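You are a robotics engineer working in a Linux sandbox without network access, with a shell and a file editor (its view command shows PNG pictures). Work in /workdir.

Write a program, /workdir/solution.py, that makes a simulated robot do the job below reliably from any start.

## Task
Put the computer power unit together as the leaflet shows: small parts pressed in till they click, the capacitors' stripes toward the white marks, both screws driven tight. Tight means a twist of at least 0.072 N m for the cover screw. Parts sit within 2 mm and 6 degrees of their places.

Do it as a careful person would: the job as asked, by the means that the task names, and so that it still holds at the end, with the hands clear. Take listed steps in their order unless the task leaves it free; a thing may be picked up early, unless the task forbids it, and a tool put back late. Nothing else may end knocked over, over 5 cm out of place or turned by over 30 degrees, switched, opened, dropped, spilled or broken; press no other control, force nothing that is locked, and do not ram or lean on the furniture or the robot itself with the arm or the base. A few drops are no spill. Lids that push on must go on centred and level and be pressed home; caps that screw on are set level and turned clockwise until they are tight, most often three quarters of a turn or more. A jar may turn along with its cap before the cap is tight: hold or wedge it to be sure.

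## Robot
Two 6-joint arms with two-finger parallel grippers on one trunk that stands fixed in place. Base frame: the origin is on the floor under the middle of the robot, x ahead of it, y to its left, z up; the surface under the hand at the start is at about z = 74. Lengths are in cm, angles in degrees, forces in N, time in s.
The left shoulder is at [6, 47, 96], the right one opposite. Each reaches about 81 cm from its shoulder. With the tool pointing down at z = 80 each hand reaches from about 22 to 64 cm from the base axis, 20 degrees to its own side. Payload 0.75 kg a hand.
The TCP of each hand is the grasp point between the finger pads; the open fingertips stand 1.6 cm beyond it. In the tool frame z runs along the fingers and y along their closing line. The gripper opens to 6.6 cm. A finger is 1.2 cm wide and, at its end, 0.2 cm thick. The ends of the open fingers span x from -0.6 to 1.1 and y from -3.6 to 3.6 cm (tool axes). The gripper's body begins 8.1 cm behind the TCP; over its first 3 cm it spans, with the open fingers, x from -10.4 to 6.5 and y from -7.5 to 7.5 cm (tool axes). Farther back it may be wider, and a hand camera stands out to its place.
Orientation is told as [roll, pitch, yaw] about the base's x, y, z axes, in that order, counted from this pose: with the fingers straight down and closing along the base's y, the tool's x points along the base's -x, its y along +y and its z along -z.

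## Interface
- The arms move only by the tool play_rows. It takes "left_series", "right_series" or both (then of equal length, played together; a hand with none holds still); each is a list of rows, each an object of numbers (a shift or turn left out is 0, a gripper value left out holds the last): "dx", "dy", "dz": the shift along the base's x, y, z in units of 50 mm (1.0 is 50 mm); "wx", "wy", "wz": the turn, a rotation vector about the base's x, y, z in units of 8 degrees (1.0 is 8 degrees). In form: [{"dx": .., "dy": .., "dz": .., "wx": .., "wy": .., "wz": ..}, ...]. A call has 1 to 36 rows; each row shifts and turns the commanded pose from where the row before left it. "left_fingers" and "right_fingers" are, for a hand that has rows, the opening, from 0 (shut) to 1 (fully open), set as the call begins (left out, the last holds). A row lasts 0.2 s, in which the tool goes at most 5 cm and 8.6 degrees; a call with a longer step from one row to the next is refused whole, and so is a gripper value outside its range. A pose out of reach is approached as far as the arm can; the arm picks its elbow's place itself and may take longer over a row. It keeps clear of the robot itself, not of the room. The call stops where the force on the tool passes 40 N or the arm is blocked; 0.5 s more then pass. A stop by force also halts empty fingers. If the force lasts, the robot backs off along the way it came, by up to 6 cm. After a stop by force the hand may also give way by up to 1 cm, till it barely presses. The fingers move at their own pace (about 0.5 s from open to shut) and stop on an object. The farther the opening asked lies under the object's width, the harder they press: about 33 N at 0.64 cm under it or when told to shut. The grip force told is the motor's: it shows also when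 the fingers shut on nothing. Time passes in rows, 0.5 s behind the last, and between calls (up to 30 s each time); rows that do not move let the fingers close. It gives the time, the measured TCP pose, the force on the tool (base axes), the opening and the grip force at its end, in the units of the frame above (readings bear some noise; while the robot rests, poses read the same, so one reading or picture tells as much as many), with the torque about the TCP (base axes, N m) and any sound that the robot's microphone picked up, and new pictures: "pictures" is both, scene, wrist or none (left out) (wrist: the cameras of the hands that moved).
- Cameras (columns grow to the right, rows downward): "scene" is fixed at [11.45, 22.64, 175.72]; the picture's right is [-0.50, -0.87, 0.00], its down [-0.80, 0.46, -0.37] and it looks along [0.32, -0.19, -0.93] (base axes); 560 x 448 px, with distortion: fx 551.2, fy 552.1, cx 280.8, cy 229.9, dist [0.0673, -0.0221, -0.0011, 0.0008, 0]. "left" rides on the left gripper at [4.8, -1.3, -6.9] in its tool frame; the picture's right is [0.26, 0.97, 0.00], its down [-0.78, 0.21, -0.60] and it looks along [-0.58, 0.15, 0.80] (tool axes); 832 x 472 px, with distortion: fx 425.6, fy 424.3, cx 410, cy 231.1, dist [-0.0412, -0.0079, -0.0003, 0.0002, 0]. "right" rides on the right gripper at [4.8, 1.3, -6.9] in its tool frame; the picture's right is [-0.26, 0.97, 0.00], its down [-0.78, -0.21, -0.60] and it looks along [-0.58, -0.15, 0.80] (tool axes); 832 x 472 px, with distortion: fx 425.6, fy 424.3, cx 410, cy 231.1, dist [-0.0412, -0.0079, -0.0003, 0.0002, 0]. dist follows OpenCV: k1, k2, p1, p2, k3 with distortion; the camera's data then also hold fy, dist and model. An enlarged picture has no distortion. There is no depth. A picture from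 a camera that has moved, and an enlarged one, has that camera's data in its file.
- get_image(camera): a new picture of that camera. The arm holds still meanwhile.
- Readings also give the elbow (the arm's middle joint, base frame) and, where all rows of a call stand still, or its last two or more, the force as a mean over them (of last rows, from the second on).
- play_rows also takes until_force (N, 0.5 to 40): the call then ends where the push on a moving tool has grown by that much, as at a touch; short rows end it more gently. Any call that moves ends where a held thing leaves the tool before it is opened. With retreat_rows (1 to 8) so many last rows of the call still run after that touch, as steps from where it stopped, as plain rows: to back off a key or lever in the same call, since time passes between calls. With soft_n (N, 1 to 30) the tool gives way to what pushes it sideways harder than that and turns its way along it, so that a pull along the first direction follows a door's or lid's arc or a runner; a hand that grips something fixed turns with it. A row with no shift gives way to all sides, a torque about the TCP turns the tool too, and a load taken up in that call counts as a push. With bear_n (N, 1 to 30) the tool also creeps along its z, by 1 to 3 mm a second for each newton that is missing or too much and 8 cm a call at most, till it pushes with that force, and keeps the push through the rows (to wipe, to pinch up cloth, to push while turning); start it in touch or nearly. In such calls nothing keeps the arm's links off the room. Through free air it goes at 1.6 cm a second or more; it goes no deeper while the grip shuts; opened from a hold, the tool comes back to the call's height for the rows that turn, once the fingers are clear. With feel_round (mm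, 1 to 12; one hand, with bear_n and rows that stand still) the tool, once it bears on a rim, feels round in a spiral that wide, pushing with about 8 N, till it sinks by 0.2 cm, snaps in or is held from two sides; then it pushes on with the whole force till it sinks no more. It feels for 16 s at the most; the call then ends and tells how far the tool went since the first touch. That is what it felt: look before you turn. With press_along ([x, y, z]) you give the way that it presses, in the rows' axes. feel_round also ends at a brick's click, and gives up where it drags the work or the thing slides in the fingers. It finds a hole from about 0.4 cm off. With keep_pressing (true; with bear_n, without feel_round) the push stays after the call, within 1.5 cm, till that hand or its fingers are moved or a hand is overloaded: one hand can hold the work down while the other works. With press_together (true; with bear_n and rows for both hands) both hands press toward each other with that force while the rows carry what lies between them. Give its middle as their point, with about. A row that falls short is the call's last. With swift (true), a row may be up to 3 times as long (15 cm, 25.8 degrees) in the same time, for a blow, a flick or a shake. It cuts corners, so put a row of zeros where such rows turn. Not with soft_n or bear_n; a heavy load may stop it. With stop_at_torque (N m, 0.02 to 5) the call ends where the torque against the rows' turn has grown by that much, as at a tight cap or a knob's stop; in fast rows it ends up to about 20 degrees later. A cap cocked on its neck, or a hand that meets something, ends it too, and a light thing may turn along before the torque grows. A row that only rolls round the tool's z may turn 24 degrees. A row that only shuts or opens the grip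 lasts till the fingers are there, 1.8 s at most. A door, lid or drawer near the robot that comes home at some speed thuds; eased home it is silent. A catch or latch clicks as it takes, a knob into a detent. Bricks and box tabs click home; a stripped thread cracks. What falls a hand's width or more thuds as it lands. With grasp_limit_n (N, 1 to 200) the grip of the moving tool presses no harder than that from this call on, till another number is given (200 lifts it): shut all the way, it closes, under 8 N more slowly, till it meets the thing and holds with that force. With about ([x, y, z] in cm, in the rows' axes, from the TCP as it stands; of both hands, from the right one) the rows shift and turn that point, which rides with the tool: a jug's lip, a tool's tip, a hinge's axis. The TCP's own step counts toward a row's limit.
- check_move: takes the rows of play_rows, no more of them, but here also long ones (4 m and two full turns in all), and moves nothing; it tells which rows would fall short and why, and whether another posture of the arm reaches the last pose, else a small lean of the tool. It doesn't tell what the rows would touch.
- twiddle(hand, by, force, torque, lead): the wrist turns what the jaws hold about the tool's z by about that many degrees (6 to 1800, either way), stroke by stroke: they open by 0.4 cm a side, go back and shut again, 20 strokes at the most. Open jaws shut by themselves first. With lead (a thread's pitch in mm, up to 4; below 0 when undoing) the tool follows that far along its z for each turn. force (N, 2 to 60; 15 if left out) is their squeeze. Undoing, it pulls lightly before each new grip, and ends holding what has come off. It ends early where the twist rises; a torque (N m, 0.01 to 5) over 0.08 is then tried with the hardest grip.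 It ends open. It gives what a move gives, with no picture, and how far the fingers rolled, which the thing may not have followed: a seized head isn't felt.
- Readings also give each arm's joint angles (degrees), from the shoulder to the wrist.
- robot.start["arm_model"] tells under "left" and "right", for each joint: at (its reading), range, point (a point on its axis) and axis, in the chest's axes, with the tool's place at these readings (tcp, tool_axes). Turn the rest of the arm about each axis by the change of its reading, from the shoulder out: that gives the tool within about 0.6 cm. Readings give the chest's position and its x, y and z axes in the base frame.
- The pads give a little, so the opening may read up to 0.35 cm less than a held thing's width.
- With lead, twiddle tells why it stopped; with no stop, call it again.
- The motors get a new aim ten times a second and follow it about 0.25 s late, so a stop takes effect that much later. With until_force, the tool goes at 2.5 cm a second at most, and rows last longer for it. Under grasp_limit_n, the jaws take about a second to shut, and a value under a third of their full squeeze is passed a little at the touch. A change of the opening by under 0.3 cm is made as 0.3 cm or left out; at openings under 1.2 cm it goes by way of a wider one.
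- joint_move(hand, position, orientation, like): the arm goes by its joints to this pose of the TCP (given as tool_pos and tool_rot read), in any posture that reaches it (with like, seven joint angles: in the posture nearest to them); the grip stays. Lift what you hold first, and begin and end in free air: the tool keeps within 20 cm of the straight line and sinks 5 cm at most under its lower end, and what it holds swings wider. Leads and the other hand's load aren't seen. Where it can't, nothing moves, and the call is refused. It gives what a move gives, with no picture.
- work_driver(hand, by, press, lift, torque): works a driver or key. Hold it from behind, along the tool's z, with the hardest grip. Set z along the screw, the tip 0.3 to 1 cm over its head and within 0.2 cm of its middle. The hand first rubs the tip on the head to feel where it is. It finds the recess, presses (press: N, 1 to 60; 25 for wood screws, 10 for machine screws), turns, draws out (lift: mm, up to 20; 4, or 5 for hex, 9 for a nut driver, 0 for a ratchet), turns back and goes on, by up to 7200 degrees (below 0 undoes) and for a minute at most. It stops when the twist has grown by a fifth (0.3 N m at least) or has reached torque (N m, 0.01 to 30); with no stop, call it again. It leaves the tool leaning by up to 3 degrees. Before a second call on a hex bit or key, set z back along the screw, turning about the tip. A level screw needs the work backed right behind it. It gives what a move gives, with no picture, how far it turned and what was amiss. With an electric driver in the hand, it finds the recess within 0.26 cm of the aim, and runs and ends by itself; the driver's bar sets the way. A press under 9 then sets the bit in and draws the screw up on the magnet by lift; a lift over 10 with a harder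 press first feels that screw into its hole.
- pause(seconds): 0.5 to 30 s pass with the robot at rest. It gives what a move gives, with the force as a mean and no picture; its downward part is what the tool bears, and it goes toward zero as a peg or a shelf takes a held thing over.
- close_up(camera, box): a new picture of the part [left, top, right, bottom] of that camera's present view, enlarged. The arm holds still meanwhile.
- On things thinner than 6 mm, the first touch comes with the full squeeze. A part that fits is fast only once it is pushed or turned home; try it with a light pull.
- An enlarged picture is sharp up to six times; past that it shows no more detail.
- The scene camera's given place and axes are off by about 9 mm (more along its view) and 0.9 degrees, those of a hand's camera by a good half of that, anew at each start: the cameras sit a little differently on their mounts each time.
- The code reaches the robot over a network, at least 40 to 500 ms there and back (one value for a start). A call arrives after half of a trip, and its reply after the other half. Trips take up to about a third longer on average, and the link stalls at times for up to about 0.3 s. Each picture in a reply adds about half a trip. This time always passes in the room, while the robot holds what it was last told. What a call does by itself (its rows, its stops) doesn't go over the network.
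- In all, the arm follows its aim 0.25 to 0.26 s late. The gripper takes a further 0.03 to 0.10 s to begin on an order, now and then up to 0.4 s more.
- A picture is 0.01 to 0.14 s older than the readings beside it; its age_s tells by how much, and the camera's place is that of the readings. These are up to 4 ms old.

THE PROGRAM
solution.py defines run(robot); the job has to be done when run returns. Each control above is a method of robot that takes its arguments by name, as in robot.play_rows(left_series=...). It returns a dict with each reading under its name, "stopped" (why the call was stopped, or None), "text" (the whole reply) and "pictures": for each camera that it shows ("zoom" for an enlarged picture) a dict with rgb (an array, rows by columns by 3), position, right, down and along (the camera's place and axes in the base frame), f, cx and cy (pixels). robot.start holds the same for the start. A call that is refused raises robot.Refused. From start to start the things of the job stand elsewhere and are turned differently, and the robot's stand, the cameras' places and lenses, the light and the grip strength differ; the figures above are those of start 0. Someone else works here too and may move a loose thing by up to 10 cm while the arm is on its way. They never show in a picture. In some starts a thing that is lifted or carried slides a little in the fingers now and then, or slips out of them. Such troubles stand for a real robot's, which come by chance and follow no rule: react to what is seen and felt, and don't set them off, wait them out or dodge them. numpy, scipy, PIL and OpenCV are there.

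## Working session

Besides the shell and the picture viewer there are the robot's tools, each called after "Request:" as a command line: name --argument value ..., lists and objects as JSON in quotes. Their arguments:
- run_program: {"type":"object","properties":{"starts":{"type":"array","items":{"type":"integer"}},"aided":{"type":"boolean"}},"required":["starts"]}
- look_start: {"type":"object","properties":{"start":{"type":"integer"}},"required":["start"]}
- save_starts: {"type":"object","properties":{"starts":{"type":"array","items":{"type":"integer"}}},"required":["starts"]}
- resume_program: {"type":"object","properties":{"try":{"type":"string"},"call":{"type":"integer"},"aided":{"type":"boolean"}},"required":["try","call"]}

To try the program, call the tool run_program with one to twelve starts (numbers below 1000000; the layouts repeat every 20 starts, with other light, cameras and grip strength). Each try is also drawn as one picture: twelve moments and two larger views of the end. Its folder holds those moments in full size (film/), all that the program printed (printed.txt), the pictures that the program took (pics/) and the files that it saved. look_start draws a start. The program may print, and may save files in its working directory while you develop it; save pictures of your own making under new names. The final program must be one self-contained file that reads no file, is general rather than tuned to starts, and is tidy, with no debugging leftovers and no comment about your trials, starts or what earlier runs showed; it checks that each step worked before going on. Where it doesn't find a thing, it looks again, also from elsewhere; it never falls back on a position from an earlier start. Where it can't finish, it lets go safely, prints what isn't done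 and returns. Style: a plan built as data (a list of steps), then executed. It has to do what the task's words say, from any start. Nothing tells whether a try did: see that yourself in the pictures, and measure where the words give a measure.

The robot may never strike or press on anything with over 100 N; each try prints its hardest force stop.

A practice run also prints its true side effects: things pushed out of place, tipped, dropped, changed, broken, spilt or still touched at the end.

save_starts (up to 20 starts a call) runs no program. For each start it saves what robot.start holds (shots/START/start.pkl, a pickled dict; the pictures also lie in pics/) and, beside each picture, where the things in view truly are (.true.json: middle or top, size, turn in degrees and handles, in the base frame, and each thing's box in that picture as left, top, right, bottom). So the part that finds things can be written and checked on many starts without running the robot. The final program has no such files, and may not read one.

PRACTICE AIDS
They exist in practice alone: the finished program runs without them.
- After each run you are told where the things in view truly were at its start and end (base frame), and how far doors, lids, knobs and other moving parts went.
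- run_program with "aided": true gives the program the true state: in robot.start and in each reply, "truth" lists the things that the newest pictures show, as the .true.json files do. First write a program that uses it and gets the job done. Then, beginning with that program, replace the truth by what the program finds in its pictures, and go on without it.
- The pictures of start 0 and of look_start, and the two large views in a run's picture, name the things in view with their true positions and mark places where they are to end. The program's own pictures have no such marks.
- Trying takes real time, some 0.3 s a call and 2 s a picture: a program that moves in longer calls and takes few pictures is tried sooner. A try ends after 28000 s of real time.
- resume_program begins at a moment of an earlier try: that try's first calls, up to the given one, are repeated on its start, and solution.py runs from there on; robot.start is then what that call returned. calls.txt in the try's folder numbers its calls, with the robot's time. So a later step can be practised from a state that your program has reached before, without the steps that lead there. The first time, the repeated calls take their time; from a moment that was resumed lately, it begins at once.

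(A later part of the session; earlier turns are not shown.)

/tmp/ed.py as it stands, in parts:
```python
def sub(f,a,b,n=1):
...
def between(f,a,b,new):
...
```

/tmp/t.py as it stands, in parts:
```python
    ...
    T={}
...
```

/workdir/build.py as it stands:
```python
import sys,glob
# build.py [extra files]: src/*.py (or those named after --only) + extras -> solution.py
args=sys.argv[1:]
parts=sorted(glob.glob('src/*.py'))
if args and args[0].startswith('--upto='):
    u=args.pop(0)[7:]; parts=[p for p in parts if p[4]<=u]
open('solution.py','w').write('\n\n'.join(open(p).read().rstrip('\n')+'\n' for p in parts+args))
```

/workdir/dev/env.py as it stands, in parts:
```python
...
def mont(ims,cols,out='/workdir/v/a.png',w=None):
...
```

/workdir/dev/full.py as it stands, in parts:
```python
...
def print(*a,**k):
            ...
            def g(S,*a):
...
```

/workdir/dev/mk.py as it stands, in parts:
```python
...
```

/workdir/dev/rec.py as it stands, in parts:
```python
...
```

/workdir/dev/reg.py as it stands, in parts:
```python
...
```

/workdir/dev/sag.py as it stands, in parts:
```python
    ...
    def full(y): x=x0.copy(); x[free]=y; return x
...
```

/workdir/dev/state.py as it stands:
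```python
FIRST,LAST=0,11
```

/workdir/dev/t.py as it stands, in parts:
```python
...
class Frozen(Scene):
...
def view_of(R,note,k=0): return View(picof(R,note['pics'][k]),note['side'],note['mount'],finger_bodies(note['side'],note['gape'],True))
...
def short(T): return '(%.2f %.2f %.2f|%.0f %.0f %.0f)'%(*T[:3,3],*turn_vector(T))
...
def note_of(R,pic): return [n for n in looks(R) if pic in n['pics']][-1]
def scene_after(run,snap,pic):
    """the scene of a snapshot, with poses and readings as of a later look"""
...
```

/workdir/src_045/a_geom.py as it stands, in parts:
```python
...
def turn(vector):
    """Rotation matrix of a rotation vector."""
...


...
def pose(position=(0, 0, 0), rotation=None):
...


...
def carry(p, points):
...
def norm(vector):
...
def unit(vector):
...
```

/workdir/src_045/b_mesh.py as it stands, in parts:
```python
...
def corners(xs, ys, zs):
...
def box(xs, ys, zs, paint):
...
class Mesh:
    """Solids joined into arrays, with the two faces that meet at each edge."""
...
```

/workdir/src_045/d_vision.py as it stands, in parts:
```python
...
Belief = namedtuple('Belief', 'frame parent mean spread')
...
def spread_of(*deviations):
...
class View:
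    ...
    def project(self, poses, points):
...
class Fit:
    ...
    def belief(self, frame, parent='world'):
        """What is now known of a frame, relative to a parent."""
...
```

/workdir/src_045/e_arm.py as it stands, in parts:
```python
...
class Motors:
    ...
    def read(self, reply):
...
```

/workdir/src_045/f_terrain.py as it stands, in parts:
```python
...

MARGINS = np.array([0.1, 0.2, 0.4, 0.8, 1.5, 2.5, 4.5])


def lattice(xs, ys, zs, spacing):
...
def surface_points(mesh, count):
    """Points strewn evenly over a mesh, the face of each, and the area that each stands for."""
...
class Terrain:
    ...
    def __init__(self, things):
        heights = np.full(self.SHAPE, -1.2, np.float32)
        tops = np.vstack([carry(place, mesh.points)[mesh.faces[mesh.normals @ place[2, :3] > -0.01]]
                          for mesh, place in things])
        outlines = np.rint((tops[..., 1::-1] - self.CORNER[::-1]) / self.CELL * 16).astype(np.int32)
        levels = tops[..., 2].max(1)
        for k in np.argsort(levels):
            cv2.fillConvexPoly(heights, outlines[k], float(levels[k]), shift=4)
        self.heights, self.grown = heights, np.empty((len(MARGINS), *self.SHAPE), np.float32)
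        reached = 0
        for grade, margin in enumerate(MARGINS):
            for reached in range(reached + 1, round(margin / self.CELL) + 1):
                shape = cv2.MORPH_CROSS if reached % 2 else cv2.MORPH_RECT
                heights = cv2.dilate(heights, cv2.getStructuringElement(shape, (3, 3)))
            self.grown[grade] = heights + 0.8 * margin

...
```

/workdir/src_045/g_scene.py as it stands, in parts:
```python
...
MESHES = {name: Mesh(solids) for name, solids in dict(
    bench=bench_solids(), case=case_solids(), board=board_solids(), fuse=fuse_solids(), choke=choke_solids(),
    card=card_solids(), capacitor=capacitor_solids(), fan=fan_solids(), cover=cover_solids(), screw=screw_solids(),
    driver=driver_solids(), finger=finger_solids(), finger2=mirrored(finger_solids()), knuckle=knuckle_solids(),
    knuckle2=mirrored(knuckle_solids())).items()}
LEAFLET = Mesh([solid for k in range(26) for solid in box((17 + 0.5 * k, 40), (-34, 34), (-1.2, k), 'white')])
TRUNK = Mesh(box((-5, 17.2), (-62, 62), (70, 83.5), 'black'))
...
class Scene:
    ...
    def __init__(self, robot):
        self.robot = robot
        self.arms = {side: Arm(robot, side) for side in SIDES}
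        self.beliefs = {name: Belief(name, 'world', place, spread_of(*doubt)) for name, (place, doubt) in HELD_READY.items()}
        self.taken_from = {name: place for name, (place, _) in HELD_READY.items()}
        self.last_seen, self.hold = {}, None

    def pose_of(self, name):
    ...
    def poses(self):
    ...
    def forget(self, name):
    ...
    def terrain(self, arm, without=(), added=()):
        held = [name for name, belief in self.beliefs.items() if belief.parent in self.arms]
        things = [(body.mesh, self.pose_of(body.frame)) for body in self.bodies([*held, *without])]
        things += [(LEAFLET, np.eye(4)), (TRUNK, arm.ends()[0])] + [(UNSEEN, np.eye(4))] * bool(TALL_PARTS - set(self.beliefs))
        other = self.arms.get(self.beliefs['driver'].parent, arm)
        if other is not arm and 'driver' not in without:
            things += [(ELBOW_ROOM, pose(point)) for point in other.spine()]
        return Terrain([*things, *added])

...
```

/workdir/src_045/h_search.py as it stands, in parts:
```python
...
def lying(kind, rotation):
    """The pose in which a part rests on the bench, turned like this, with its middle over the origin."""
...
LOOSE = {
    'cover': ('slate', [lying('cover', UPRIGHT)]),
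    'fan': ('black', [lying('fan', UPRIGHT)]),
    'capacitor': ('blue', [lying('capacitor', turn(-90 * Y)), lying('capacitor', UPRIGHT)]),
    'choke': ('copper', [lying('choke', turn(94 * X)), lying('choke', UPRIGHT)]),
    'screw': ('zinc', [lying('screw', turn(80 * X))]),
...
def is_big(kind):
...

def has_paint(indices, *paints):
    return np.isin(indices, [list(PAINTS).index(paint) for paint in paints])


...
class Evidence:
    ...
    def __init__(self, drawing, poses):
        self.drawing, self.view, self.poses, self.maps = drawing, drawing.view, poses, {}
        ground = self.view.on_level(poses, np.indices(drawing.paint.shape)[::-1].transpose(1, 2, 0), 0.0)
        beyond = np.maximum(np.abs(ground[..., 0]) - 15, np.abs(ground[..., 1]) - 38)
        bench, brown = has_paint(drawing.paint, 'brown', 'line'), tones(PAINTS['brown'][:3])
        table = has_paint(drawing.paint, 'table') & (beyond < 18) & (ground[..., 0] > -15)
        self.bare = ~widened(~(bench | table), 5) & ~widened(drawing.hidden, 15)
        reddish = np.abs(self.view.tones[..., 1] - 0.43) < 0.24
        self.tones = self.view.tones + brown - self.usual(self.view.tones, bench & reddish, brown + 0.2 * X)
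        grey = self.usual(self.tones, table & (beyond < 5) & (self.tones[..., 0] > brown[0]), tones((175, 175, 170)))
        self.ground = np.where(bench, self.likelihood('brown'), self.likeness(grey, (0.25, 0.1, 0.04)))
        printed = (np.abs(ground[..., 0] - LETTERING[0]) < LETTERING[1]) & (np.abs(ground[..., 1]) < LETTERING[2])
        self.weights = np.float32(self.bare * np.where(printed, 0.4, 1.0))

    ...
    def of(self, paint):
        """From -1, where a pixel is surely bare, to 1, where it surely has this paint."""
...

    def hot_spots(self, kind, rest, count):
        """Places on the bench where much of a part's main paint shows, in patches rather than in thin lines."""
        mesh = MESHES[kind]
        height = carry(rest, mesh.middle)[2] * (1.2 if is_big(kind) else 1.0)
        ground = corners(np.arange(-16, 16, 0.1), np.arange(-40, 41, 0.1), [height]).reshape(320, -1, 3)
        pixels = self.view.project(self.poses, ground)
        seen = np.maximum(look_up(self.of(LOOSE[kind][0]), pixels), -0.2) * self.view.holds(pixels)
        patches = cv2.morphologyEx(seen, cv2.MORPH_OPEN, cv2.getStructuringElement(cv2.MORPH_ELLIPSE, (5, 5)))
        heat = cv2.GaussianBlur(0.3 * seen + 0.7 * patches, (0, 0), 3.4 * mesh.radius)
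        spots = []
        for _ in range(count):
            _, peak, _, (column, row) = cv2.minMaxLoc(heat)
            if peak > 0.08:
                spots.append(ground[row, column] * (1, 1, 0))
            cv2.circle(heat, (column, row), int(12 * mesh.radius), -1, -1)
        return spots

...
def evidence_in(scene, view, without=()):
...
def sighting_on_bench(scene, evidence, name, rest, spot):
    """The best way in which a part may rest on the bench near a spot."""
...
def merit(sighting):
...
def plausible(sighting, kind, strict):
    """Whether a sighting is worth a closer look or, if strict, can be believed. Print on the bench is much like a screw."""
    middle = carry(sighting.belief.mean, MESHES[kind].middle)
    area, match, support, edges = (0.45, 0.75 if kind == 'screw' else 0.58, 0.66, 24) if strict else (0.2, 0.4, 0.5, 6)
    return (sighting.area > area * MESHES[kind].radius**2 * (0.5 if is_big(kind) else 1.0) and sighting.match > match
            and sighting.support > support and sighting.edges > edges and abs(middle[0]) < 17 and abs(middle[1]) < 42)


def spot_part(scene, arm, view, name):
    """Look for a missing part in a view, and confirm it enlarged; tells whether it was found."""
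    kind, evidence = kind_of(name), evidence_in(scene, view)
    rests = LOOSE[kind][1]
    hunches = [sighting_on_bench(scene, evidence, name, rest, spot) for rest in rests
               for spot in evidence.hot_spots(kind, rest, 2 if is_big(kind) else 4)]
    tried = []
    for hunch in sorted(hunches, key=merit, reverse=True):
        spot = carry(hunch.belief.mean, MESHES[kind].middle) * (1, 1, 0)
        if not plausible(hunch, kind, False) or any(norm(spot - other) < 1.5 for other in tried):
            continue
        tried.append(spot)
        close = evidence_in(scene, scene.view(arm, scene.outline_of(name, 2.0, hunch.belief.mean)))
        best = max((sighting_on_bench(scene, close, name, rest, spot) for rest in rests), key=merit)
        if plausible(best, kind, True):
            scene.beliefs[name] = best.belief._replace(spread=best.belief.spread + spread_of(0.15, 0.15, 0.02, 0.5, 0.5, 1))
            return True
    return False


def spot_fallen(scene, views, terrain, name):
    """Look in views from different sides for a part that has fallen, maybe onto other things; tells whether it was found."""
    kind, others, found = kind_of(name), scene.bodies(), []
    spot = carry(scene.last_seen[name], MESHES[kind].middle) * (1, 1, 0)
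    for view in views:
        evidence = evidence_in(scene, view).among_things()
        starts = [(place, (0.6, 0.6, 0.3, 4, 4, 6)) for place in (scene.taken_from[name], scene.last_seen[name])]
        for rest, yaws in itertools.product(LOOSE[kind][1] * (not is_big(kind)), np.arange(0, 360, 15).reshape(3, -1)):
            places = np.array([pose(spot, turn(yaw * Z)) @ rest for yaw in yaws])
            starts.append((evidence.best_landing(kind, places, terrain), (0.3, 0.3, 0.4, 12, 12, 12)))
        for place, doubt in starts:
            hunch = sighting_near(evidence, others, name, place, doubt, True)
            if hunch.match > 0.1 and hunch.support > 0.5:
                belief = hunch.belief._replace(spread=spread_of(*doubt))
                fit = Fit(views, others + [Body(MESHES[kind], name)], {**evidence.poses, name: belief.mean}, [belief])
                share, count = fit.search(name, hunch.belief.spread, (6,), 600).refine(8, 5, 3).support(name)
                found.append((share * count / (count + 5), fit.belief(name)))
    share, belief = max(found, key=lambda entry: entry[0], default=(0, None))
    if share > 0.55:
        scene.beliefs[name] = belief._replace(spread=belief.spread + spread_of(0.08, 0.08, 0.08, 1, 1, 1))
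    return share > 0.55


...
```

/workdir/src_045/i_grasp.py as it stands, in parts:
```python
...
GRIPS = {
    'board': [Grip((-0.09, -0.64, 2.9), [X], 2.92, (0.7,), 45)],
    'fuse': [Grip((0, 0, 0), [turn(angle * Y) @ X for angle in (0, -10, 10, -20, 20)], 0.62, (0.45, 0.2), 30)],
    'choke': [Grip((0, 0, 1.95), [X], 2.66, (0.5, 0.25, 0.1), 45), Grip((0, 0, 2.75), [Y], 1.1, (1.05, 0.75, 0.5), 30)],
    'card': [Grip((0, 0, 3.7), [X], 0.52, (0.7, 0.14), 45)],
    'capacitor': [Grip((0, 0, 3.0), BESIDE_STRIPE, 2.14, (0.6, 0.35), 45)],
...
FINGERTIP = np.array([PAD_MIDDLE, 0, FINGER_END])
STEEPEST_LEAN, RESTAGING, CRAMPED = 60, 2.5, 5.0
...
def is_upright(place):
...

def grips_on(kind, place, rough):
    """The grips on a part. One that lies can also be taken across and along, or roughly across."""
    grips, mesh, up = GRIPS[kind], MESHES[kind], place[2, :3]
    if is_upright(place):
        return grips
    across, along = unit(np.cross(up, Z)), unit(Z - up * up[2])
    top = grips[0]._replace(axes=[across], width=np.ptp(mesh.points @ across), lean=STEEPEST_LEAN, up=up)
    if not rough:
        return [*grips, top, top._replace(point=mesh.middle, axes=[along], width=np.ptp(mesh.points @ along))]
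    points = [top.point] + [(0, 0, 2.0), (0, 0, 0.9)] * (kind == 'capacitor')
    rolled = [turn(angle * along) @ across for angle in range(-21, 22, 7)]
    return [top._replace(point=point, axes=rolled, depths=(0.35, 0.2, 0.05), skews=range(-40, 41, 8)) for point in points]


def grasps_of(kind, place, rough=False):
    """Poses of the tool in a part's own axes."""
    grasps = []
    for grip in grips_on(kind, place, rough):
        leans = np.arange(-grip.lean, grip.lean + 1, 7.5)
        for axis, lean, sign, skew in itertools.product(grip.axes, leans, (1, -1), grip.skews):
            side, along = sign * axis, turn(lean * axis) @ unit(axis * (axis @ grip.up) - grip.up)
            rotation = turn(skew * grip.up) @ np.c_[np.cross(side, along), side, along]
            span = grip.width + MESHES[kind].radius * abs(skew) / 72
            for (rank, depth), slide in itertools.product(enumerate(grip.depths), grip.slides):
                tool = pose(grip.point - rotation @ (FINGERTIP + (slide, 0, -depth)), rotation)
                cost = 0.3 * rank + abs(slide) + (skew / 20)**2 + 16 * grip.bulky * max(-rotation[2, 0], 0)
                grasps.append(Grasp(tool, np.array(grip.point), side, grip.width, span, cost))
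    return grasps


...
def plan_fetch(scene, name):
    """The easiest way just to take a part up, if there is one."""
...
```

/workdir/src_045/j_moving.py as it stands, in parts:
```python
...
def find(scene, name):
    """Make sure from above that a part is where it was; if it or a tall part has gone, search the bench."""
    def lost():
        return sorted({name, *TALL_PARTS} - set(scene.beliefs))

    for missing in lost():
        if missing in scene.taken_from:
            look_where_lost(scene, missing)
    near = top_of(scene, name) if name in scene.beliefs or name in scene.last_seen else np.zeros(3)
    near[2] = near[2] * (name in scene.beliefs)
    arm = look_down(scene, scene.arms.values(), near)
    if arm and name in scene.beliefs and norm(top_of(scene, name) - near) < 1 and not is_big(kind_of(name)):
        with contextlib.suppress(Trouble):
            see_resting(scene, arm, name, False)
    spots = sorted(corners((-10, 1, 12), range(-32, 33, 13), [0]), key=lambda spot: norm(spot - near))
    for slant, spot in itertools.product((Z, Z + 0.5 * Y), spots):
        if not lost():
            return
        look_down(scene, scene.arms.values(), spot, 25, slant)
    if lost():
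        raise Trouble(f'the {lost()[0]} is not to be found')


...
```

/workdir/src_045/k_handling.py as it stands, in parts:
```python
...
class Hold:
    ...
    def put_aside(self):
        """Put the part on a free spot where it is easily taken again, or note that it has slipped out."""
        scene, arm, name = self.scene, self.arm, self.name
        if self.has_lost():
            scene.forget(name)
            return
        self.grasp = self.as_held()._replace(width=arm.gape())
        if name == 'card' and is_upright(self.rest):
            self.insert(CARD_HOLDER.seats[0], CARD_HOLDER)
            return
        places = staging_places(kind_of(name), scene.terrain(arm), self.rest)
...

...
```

```bash
cd /workdir && export OMP_NUM_THREADS=1 OPENBLAS_NUM_THREADS=1 && cat > /tmp/e.py <<'E'
exec(open('/workdir/dev/ed.py').read())
f='src/h_search.py'
sub(f,'''def has_paint(indices''','''def past_edge(points):
    """How far outside the work board some points lie."""
    return (np.abs(points[..., :2]) - (15, 38)).max(-1)


def on_floor(points):
    """The spots under some points, on the work board or on the table beside it."""
    return points * (1, 1, 0) + np.multiply.outer(past_edge(points) > 0.3, TABLE_LEVEL * Z)


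def has_paint(indices''')
sub(f,'''        beyond = np.maximum(np.abs(ground[..., 0]) - 15, np.abs(ground[..., 1]) - 38)
        bench,''','''        beyond = past_edge(ground)
        bench,''')
sub(f,'''    def hot_spots(self, kind, rest, count):
        """Places on the bench where much of a part's main paint shows, in patches rather than in thin lines."""''','''    def hot_spots(self, kind, rest, count, margin):
        """Places on the bench or in a margin round it where a part's main paint shows, in patches rather than in thin lines."""''')
sub(f,'''        ground = corners(np.arange(-16, 16, 0.1), np.arange(-40, 41, 0.1), [height]).reshape(320, -1, 3)
''','''        xs, ys = np.arange(-16, 15 + margin, 0.1), np.arange(-38 - margin, 38 + margin, 0.1)
        ground = on_floor(corners(xs, ys, [0]).reshape(len(xs), -1, 3)) + height * Z
''')
sub(f,'spots.append(ground[row, column] * (1, 1, 0))','spots.append(on_floor(ground[row, column]))')
sub(f,'''    middle = carry(sighting.belief.mean, MESHES[kind].middle)
    area, match''','''    area, match''')
sub(f,''' and sighting.edges > edges and abs(middle[0]) < 17 and abs(middle[1]) < 42)''',''' and sighting.edges > edges)''')
sub(f,'''    rests = LOOSE[kind][1]
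''','''    rests, margin = LOOSE[kind][1], 7.0 if name in scene.dropped else 1.5
''')
sub(f,'2 if is_big(kind) else 4)]','2 if is_big(kind) else 4, margin)]')
sub(f,'''        spot = carry(hunch.belief.mean, MESHES[kind].middle) * (1, 1, 0)
        if not plausible(hunch, kind, False) or any(''','''        spot = on_floor(carry(hunch.belief.mean, MESHES[kind].middle))
        if not plausible(hunch, kind, False) or past_edge(spot) > margin + 0.5 or any(''')
sub(f,'''    if share > 0.55:
        scene.beliefs[name] = belief._replace(spread=belief.spread + spread_of(0.08, 0.08, 0.08, 1, 1, 1))
''','''    if share > 0.55:
        place = rolled_level(belief.mean) if kind == 'fuse' else belief.mean
        scene.beliefs[name] = Belief(name, 'world', place, belief.spread + spread_of(0.08, 0.08, 0.08, 1, 1, 1))
''')
sub(f,'''def spot_fallen(''','''def rolled_level(place):
    """The pose of a part that is round about its y axis, rolled so that its x axis lies level."""
    across = unit(np.cross(place[:3, 1], Z))
    return pose(place[:3, 3], np.c_[across, place[:3, 1], np.cross(across, place[:3, 1])])


def spot_fallen(''')
f='src/f_terrain.py'
sub(f,"MARGINS = np.array([0.1, 0.2, 0.4, 0.8, 1.5, 2.5, 4.5])\n","MARGINS = np.array([0.1, 0.2, 0.4, 0.8, 1.5, 2.5, 4.5])\nTABLE_LEVEL = -1.2\n")
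sub(f,"np.full(self.SHAPE, -1.2, np.float32)","np.full(self.SHAPE, TABLE_LEVEL, np.float32)")
f='src/g_scene.py'
sub(f,"LEAFLET = Mesh([solid for k in range(26) for solid in box((17 + 0.5 * k, 40), (-34, 34), (-1.2, k), 'white')])",
"LEAFLET = Mesh([solid for k in range(27) for solid in box((0.5 * k, 23), (-34, 34), (TABLE_LEVEL, k - 1), 'white')])")
sub(f,"self.last_seen, self.hold = {}, None","self.last_seen, self.dropped, self.hold = {}, set(), None")
sub(f,'''        things += [(LEAFLET, np.eye(4)), (TRUNK, arm.ends()[0])] + ''','''        leaflet_foot = max(16.5, *[carry(place, mesh.points)[:, 0].max() + 0.8 for mesh, place in things[1:] if place[2, 3] < -0.2], 0)
        things += [(LEAFLET, pose(leaflet_foot * X)), (TRUNK, arm.ends()[0])]
        things += ''')
f='src/k_handling.py'
sub(f,'''            scene.forget(name)
            return
        self.grasp''','''            scene.forget(name)
            scene.dropped.add(name)
            return
        self.grasp''')
f='src/i_grasp.py'
between(f,'def grips_on(','def grasps_of(','''def grips_on(kind, place, rough):
    """The grips on a part. One that lies can also be taken across and along, or roughly so."""
    grips, mesh, up = GRIPS[kind], MESHES[kind], place[2, :3]
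    if is_upright(place):
        return grips
    across, along = unit(np.cross(up, Z)), unit(Z - up * up[2])
    points = surface_points(mesh, 2000)[0]
    near = points[np.abs(points[:, 2] - grips[0].point[2]) < 0.8]
    top = grips[0]._replace(axes=[across], width=np.ptp(near @ across), lean=STEEPEST_LEAN, up=up)
    ends = top._replace(point=mesh.middle, axes=[along], width=np.ptp(mesh.points @ along))
    if not rough:
        return [*grips, top, ends]
    spots = [top.point] + [(0, 0, 2.0), (0, 0, 0.9)] * (kind == 'capacitor')
    rolled = [turn(angle * along) @ across for angle in range(-21, 22, 7)]
    return [*(top._replace(point=spot, axes=rolled, depths=(0.35, 0.2, 0.05), skews=range(-40, 41, 8)) for spot in spots),
            ends._replace(depths=(0.1, -0.05, -0.2), slides=(-0.3, 0.0, 0.3))]


''')
E
python3 /tmp/e.py; grep -n "terrain(self" -A10 src/g_scene.py; grep -n "def restore" -A22 dev/hooks.py; grep -n "def snapshot" -A10 dev/hooks.py; sed -n 236,262p runs/045_start21/trace.txt | cut -c1-160
```

```text
96:    def terrain(self, arm, without=(), added=()):
97-        held = [name for name, belief in self.beliefs.items() if belief.parent in self.arms]
98-        things = [(body.mesh, self.pose_of(body.frame)) for body in self.bodies([*held, *without])]
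99-        leaflet_foot = max(16.5, *[carry(place, mesh.points)[:, 0].max() + 0.8 for mesh, place in things[1:] if place[2, 3] < -0.2], 0)
100-        things += [(LEAFLET, pose(leaflet_foot * X)), (TRUNK, arm.ends()[0])]
101-        things += [(UNSEEN, np.eye(4))] * bool(TALL_PARTS - set(self.beliefs))
102-        other = self.arms.get(self.beliefs['driver'].parent, arm)
103-        if other is not arm and 'driver' not in without:
104-            things += [(ELBOW_ROOM, pose(point)) for point in other.spine()]
105-        return Terrain([*things, *added])
106-
16:def restore(robot,st):
17-    robot.start=dict(robot.start); robot.start['pictures']={s:dict(p,rgb=np.zeros((472,832,3),np.uint8)) for s,p in st['wide'].items()}
18-    S=Scene(robot); S.beliefs={n:Belief(*b) for n,b in st['beliefs'].items()}; vars(S).update(st['extra'])
19-    if st.get('hold'):
20-        S.hold=Driver.__new__(Driver); vars(S.hold).update({k:(Grasp(*v) if k=='grasp' else v) for k,v in st['hold'].items()},scene=S,arm=S.arms['right'],helper=S.arms['left'])
21-    for s,a in S.arms.items():
22-        vars(a).update(st['arms'][s])
23-        if 'told_mount' not in st['arms'][s]: a.told_mount=TOLD0[s]
24-        a.crept(a.read,robot.start)
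25-    return S
26-Recorder.base=0
27-TOLD0={s:np.array(m) for s,m in {'left': [[0.25665787185464833, -0.7741103248157537, -0.578688121382054, 4.804037574830012], [0.9665022860761922, 0.20572887299101522, 0.1534567099456418, -1.2480795429292542], [0.00026043144404004664, -0.5986892648373568, 0.8009813333305389, -6.905846829617829], [0.0, 0.0, 0.0, 1.0]], 'right': [[-0.25620152866852064, -0.7746355652753939, -0.5781872687273419, 4.755389290191996], [0.9666227621871533, -0.2059967606978659, -0.1523344025611542, 1.2461388001309643], [-0.0011010583957298762, -0.5979172815636428, 0.801557054786465, -6.911006496128863], [0.0, 0.0, 0.0, 1.0]]}.items()}
10:def snapshot(S,tag):
11-    st=dict(beliefs={n:tuple(b) for n,b in S.beliefs.items()},extra={k:v for k,v in vars(S).items() if k not in('robot','arms','beliefs','hold')},
12-            hold={k:(tuple(v) if k=='grasp' else v) for k,v in vars(S.hold).items() if k not in ('scene','arm','helper')} if S.hold else None,
13-            arms={s:{k:v for k,v in vars(a).items() if k not in('robot','kinematics','reply')} for s,a in S.arms.items()},
14-            wide={s:{k:v for k,v in S.robot.start['pictures'][s].items() if k!='rgb'} for s in S.arms})
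15-    S.robot.note('snap',name=tag,state=st); print('SNAP',tag,'call',len(S.robot.log)+S.robot.base)
16-def restore(robot,st):
17-    robot.start=dict(robot.start); robot.start['pictures']={s:dict(p,rgb=np.zeros((472,832,3),np.uint8)) for s,p in st['wide'].items()}
18-    S=Scene(robot); S.beliefs={n:Belief(*b) for n,b in st['beliefs'].items()}; vars(S).update(st['extra'])
19-    if st.get('hold'):
20-        S.hold=Driver.__new__(Driver); vars(S.hold).update({k:(Grasp(*v) if k=='grasp' else v) for k,v in st['hold'].items()},scene=S,arm=S.arms['right'],helper=S.arms['left'])
Setback: the left hand was stopped on its way.
  [455 t823] FORGET choke
  [457 t826] travel left (8.93 36.48 12.27|-131 -81 -18) q [ 15  15 113 -30  64 -83] cpu 0.1
  [459 t826] look lwz reg 0.78/355 pic 128
  [461 t830] travel left (8.67 43.96 10.61|-115 -134 30) q [ -17   22  102    9   72 -100] cpu 0.1
  [463 t830] look lwz reg 0.70/705 pic 130
  [463 t830] fallen choke False False up False cpu 9
  [465 t844] travel left (9.73 36.69 18.49|-132 -81 -18) q [ 14  10 107 -28  74 -90] cpu 0.1
  [466 t844] look lw reg 0.76/339 pic 131
  [468 t849] travel left (12.49 18.51 16.68|-145 -58 -24) q [ 37  24  89 -27  78 -89] cpu 0.1
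  [469 t849] look lw reg 0.79/553 pic 132
  [471 t852] travel left (1.94 18.62 16.47|-145 -57 -24) q [ 47  10 110 -26  75 -78] cpu 0.1
  [472 t852] look lw reg 0.79/622 pic 133
  [474 t856] travel left (-9.67 18.64 16.78|-145 -57 -24) q [ 63  -1 125 -20  77 -64] cpu 0.1
  [475 t856] look lw reg 0.78/520 pic 134
  [477 t861] travel left (11.99 5.20 16.61|-156 -32 -29) q [ 50  34  71 -28  82 -98] cpu 0.1
  [478 t861] look lw reg 0.77/1120 pic 135
  [480 t865] travel left (1.06 5.51 16.52|-155 -32 -30) q [ 61  23  91 -27  79 -85] cpu 0.1
  [481 t865] look lw reg 0.75/1326 pic 136
  [483 t868] travel left (-9.92 5.43 16.67|-155 -32 -30) q [ 75  15 103 -23  80 -72] cpu 0.1
  [484 t868] look lw reg 0.71/1041 pic 137
  [486 t873] travel left (10.85 -7.10 16.76|-164 24 -38) q [  59   41   59  -28   72 -128] cpu 0.1
  [487 t873] look lw reg 0.80/1147 pic 138
  [489 t877] travel left (0.69 -7.55 16.42|-162 -4 -34) q [  69   39   63  -28   84 -101] cpu 0.1
  [490 t877] look lw reg 0.76/1143 pic 139
  [492 t880] travel left (-10.52 -7.51 16.62|-161 -5 -34) q [ 81  33  74 -26  86 -88] cpu 0.1
  [493 t880] look lw reg 0.80/646 pic 140
```

```bash
cd /workdir && export OMP_NUM_THREADS=1 OPENBLAS_NUM_THREADS=1 && cat > /tmp/e.py <<'E'
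exec(open('/workdir/dev/ed.py').read())
f='src/g_scene.py'
sub(f,"leaflet_foot = max(16.5, *[carry(place, mesh.points)[:, 0].max() + 0.8 for mesh, place in things[1:] if place[2, 3] < -0.2], 0)",
"leaflet_foot = max(16.5, *[carry(place, mesh.points)[:, 0].max() + 0.8 for mesh, place in things])")
E
python3 /tmp/e.py; python3 build.py; cat dev/off.py; cat > /tmp/a.py <<'E'
exec(open('/workdir/dev/t.py').read())
run='045_start21'
for pic in (131,132,133,135):
    R,S=scene_after(run,'s3',pic); n=note_of(R,pic); S.dropped={'choke'}
    v=view_of(R,n); ev=evidence_in(S,v); t=time.time()
    for rest in LOOSE['choke'][1]:
        for spot in ev.hot_spots('choke',rest,4,7.0):
            h=sighting_on_bench(S,ev,'choke',rest,spot); print(pic,spot,np.round(h[:4],2),plausible(h,'choke',False),plausible(h,'choke',True),short(h.belief.mean))
            if plausible(h,'choke',False): best=h
    print(time.time()-t)
S.beliefs['choke']=best.belief
for a in S.arms.values(): a.may_reach=lambda j:True; a.set_opening=lambda *x:None
m=plan_fetch(S,'choke'); print(m and (m.arm.side,short(S.pose_of('choke')@m.grasp.tool),m.grasp.width))
E
python3 /tmp/a.py
```

```text
exec(open('/workdir/dev/env.py').read())
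class Fake:
    def __init__(s,R): s.start=R['start']
def truth_of(R):
    T={}
    for r in [R['start']]+[l[2] for l in R['log']]:
        for t in r.get('truth') or []:
            if not any(u['centre']==t['centre'] for u in T.get(t['name'],[])): T.setdefault(t['name'],[]).append(t)
    return T
def survey_views(R):
    """yields (scene, arm, tag, picture) in order, with readings set"""
    S=Scene(Fake(R)); notes={n['call']:n for n in R['notes']}
    for i,(name,k,r) in enumerate(R['log']):
        for a in S.arms.values():
            if name=='play_rows' and a.side+'_series' in k: a.read(r)
        if i+1 in notes:
            n=notes[i+1]; a=S.arms[n['side']]
            if n['tag']=='high': a.mount=n['mount']
            yield S,a,n['tag'],picof(R,r['pictures'][a.side])
def register(S,a,pic,R):
    own=View(pic,'base',a.reading@a.mount); p=R['start']['pictures']['scene']; sc=View(p,'base',camera_pose(p))
    v=View(pic,a.side,a.mount,finger_bodies(a.side,a.opening,True)); out=[]
    for stand in (inverse(locate_bench([own])),inverse(locate_bench([own,sc])),S.arms['left'].ends()[0]):
        a.stand=stand
        f=S.fit(a,[v]); f.search(a.side,a.belief().spread,(16,8,4)).refine(12,8,5,4); out.append((f.support()[0],stand,f))
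        if out[-1][0]>0.68: break
    _,a.stand,f=max(out,key=lambda o:o[0]); return f
KIND={'supply cover':'cover','case fan':'fan','capacitor':'capacitor','copper choke':'choke','cover screw':'screw'}
0.5276787281036377
0.5246670246124268
0.48985815048217773
0.5806756019592285Traceback (most recent call last):
  File "/tmp/a.py", line 11, in <module>
    S.beliefs['choke']=best.belief
                       ^^^^
NameError: name 'best' is not defined
```

```bash
cd /workdir && export OMP_NUM_THREADS=1 OPENBLAS_NUM_THREADS=1 && cat > /tmp/a.py <<'E'
exec(open('/workdir/dev/t.py').read())
run='045_start21'; ims=[]
for pic in (131,132):
    R,S=scene_after(run,'s3',pic); n=note_of(R,pic); S.dropped={'choke'}
    v=view_of(R,n); ev=evidence_in(S,v); 
    px=v.project(S.poses(),np.array([[18.5,29.9,-0.5]]))[0]; print(px)
    im=v.rgb.copy(); cv2.circle(im,tuple(int(x) for x in px),25,(255,0,255),1)
    ims+=[im,np.uint8(np.repeat((ev.of('copper')*127+128)[...,None],3,2))]
mont(ims,2)
E
rm -f v/a.png; python3 /tmp/a.py
```

```text
[611.6  260.03]
[444.69 -61.74]
```

View /workdir/v/a.png

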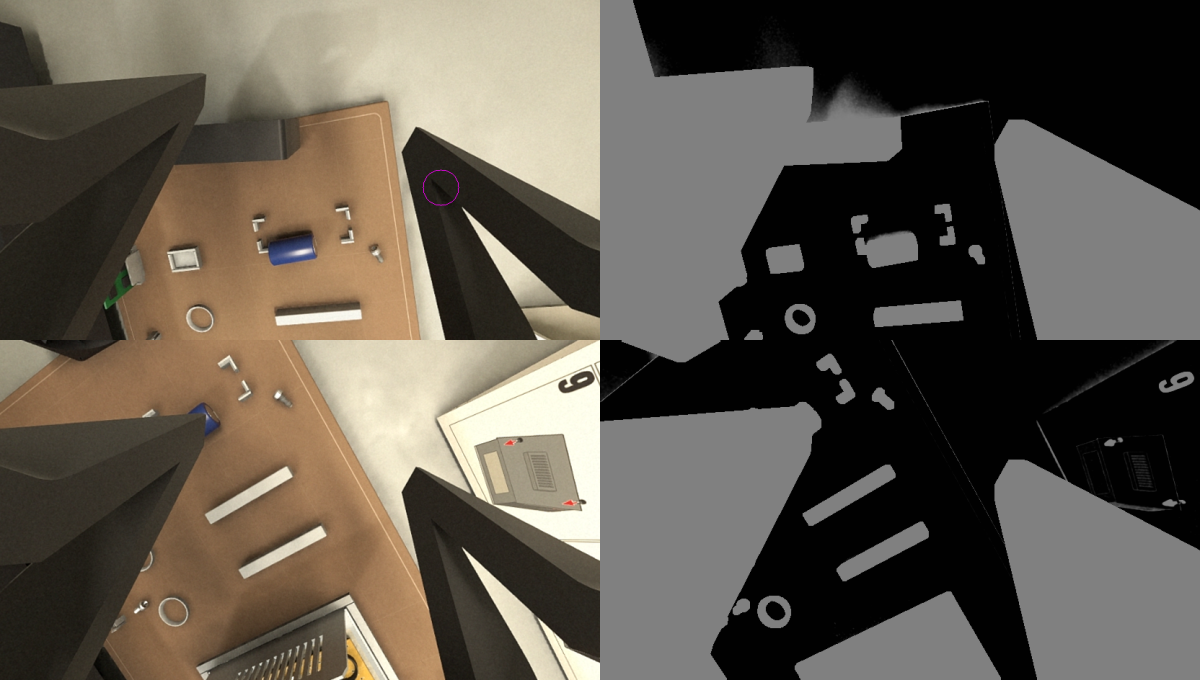

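```bash
cd /workdir && export OMP_NUM_THREADS=1 OPENBLAS_NUM_THREADS=1 && cat > /tmp/a.py <<'E'
exec(open('/workdir/dev/t.py').read())
run='045_start21'; best=None
R,S=scene_after(run,'s3',131)
for pic in range(131,166):
    try: n=note_of(R,pic)
    except IndexError: continue
    S=Frozen(n); S.dropped={'choke'}
    v=view_of(R,n); ev=evidence_in(S,v); t=time.time()
    for rest in LOOSE['choke'][1]:
        for spot in ev.hot_spots('choke',rest,4,7.0):
            h=sighting_on_bench(S,ev,'choke',rest,spot); print(pic,spot,np.round(h[:4],2),plausible(h,'choke',False),plausible(h,'choke',True),short(h.belief.mean))
            if plausible(h,'choke',False) and (best is None or merit(h)>merit(best)): best=h
R,S=scene_after(run,'s3',131)
S.beliefs['choke']=best.belief
for a in S.arms.values(): a.may_reach=lambda j:True; a.set_opening=lambda *x:None
m=plan_fetch(S,'choke'); print(m and (m.arm.side,short(S.pose_of('choke')@m.grasp.tool),m.grasp.width))
E
rm -f v/a.png; python3 /tmp/a.py
```

```text
162 [19.  30.5 -1.2] [ 0.68  5.6   0.87 42.25] True True (16.89 30.24 -0.45|75 66 62)
162 [18.5 30.8 -1.2] [ 0.45  5.33  0.52 39.45] True False (17.97 30.84 -1.20|-2 -1 -179)
163 [19.  30.5 -1.2] [ 0.68  5.6   0.87 42.25] True True (16.89 30.24 -0.45|75 66 62)
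163 [18.5 30.8 -1.2] [ 0.45  5.33  0.52 39.45] True False (17.97 30.84 -1.20|-2 -1 -179)
164 [19.1 30.4 -1.2] [ 0.71  6.54  0.86 35.85] True True (16.85 30.21 -0.45|74 68 64)
164 [18.4 31.5 -1.2] [ 0.24  7.09  0.46 44.4 ] False False (18.00 31.12 -1.20|-2 1 49)
165 [19.1 30.4 -1.2] [ 0.71  6.54  0.86 35.85] True True (16.85 30.21 -0.45|74 68 64)
165 [18.4 31.5 -1.2] [ 0.24  7.09  0.46 44.4 ] False False (18.00 31.12 -1.20|-2 1 49)
('left', '(18.13 30.01 0.71|-178 -4 -23)', np.float64(2.703625159741824))
```

```bash
cd /workdir && export OMP_NUM_THREADS=1 OPENBLAS_NUM_THREADS=1 && cat > /tmp/e.py <<'E'
exec(open('/workdir/dev/ed.py').read())
f='src/j_moving.py'
sub(f,"""    spots = sorted(corners((-10, 1, 12), range(-32, 33, 13), [0]), key=lambda spot: norm(spot - near))
""","""    grid = ((-10, -1, 8, 17), range(-42, 43, 12)) if name in scene.dropped else ((-10, 1, 12), range(-32, 33, 13))
    spots = sorted(corners(*grid, [0]), key=lambda spot: norm(spot - near))
""")
E
python3 /tmp/e.py; python3 build.py; cat > /tmp/a.py <<'E'
exec(open('/workdir/dev/t.py').read())
# screw beside the cover
R,S=scene_after('045_start34','s10',351)
for a in S.arms.values(): a.may_reach=lambda j:True; a.set_opening=lambda *x:None
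t=time.time(); m=plan_fetch(S,'screw 1'); print(time.time()-t, m and (m.arm.side,short(S.pose_of('screw 1')@m.grasp.tool),m.grasp.width,carry(S.pose_of('screw 1')@m.grasp.tool,FINGERTIP)))
for kind in LOOSE:
    for rest in LOOSE[kind][1]+[lying(kind,turn(90*Y))]:
        print(kind,rest[2,:3].round(1),[round(float(g.width),2) for g in grips_on(kind,rest,False)])
E
python3 /tmp/a.py; python3 dev/reg.py 044_start44 044_start47 2>&1 | tail -8
```

```text
3.5612547397613525 None
cover [0. 0. 1.] [4.25]
cover [-1.  0.  0.] [4.25, 8.32, 9.26]
fan [0. 0. 1.] [2.52]
fan [-1.  0.  0.] [2.52, 2.52, 7.98]
capacitor [1. 0. 0.] [2.14, 2.16, 4.03]
capacitor [0. 0. 1.] [2.14]
capacitor [-1.  0.  0.] [2.14, 2.16, 4.03]
choke [ 0.   1.  -0.1] [2.66, 1.1, 2.7, 3.35]
choke [0. 0. 1.] [2.66, 1.1]
choke [-1.  0.  0.] [2.66, 1.1, 1.01, 3.31]
screw [0.  1.  0.2] [0.9, 0.88, 1.67]
screw [-1.  0.  0.] [0.9, 0.88, 1.62]
board [0. 0. 1.] [2.92]
board [-1.  0.  0.] [2.92, 5.37, 4.48]
fuse [0. 0. 1.] [0.62]
fuse [-1.  0.  0.] [0.62, 3.42, 0.64]
card [1. 0. 0.] [0.52, 3.6, 4.63]
card [-1.  0.  0.] [0.52, 3.6, 4.63]
44 cap 0.77/0.87 cho 0.80/0.86 fan 0.90/0.77 cap 0.96/0.90 cov 0.91/0.82 scr 0.96/0.80
47 fan 0.88/0.90 cap 0.88/0.87 cap 0.90/0.89 cho 0.75/0.89 scr 0.79/0.86 cov 0.85/0.85 scr 0.89/0.81
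```

```bash
cd /workdir && python3 dev/mk.py && cp -r src src_046 && wc -l solution.py
```

```text
2912 solution.py
```

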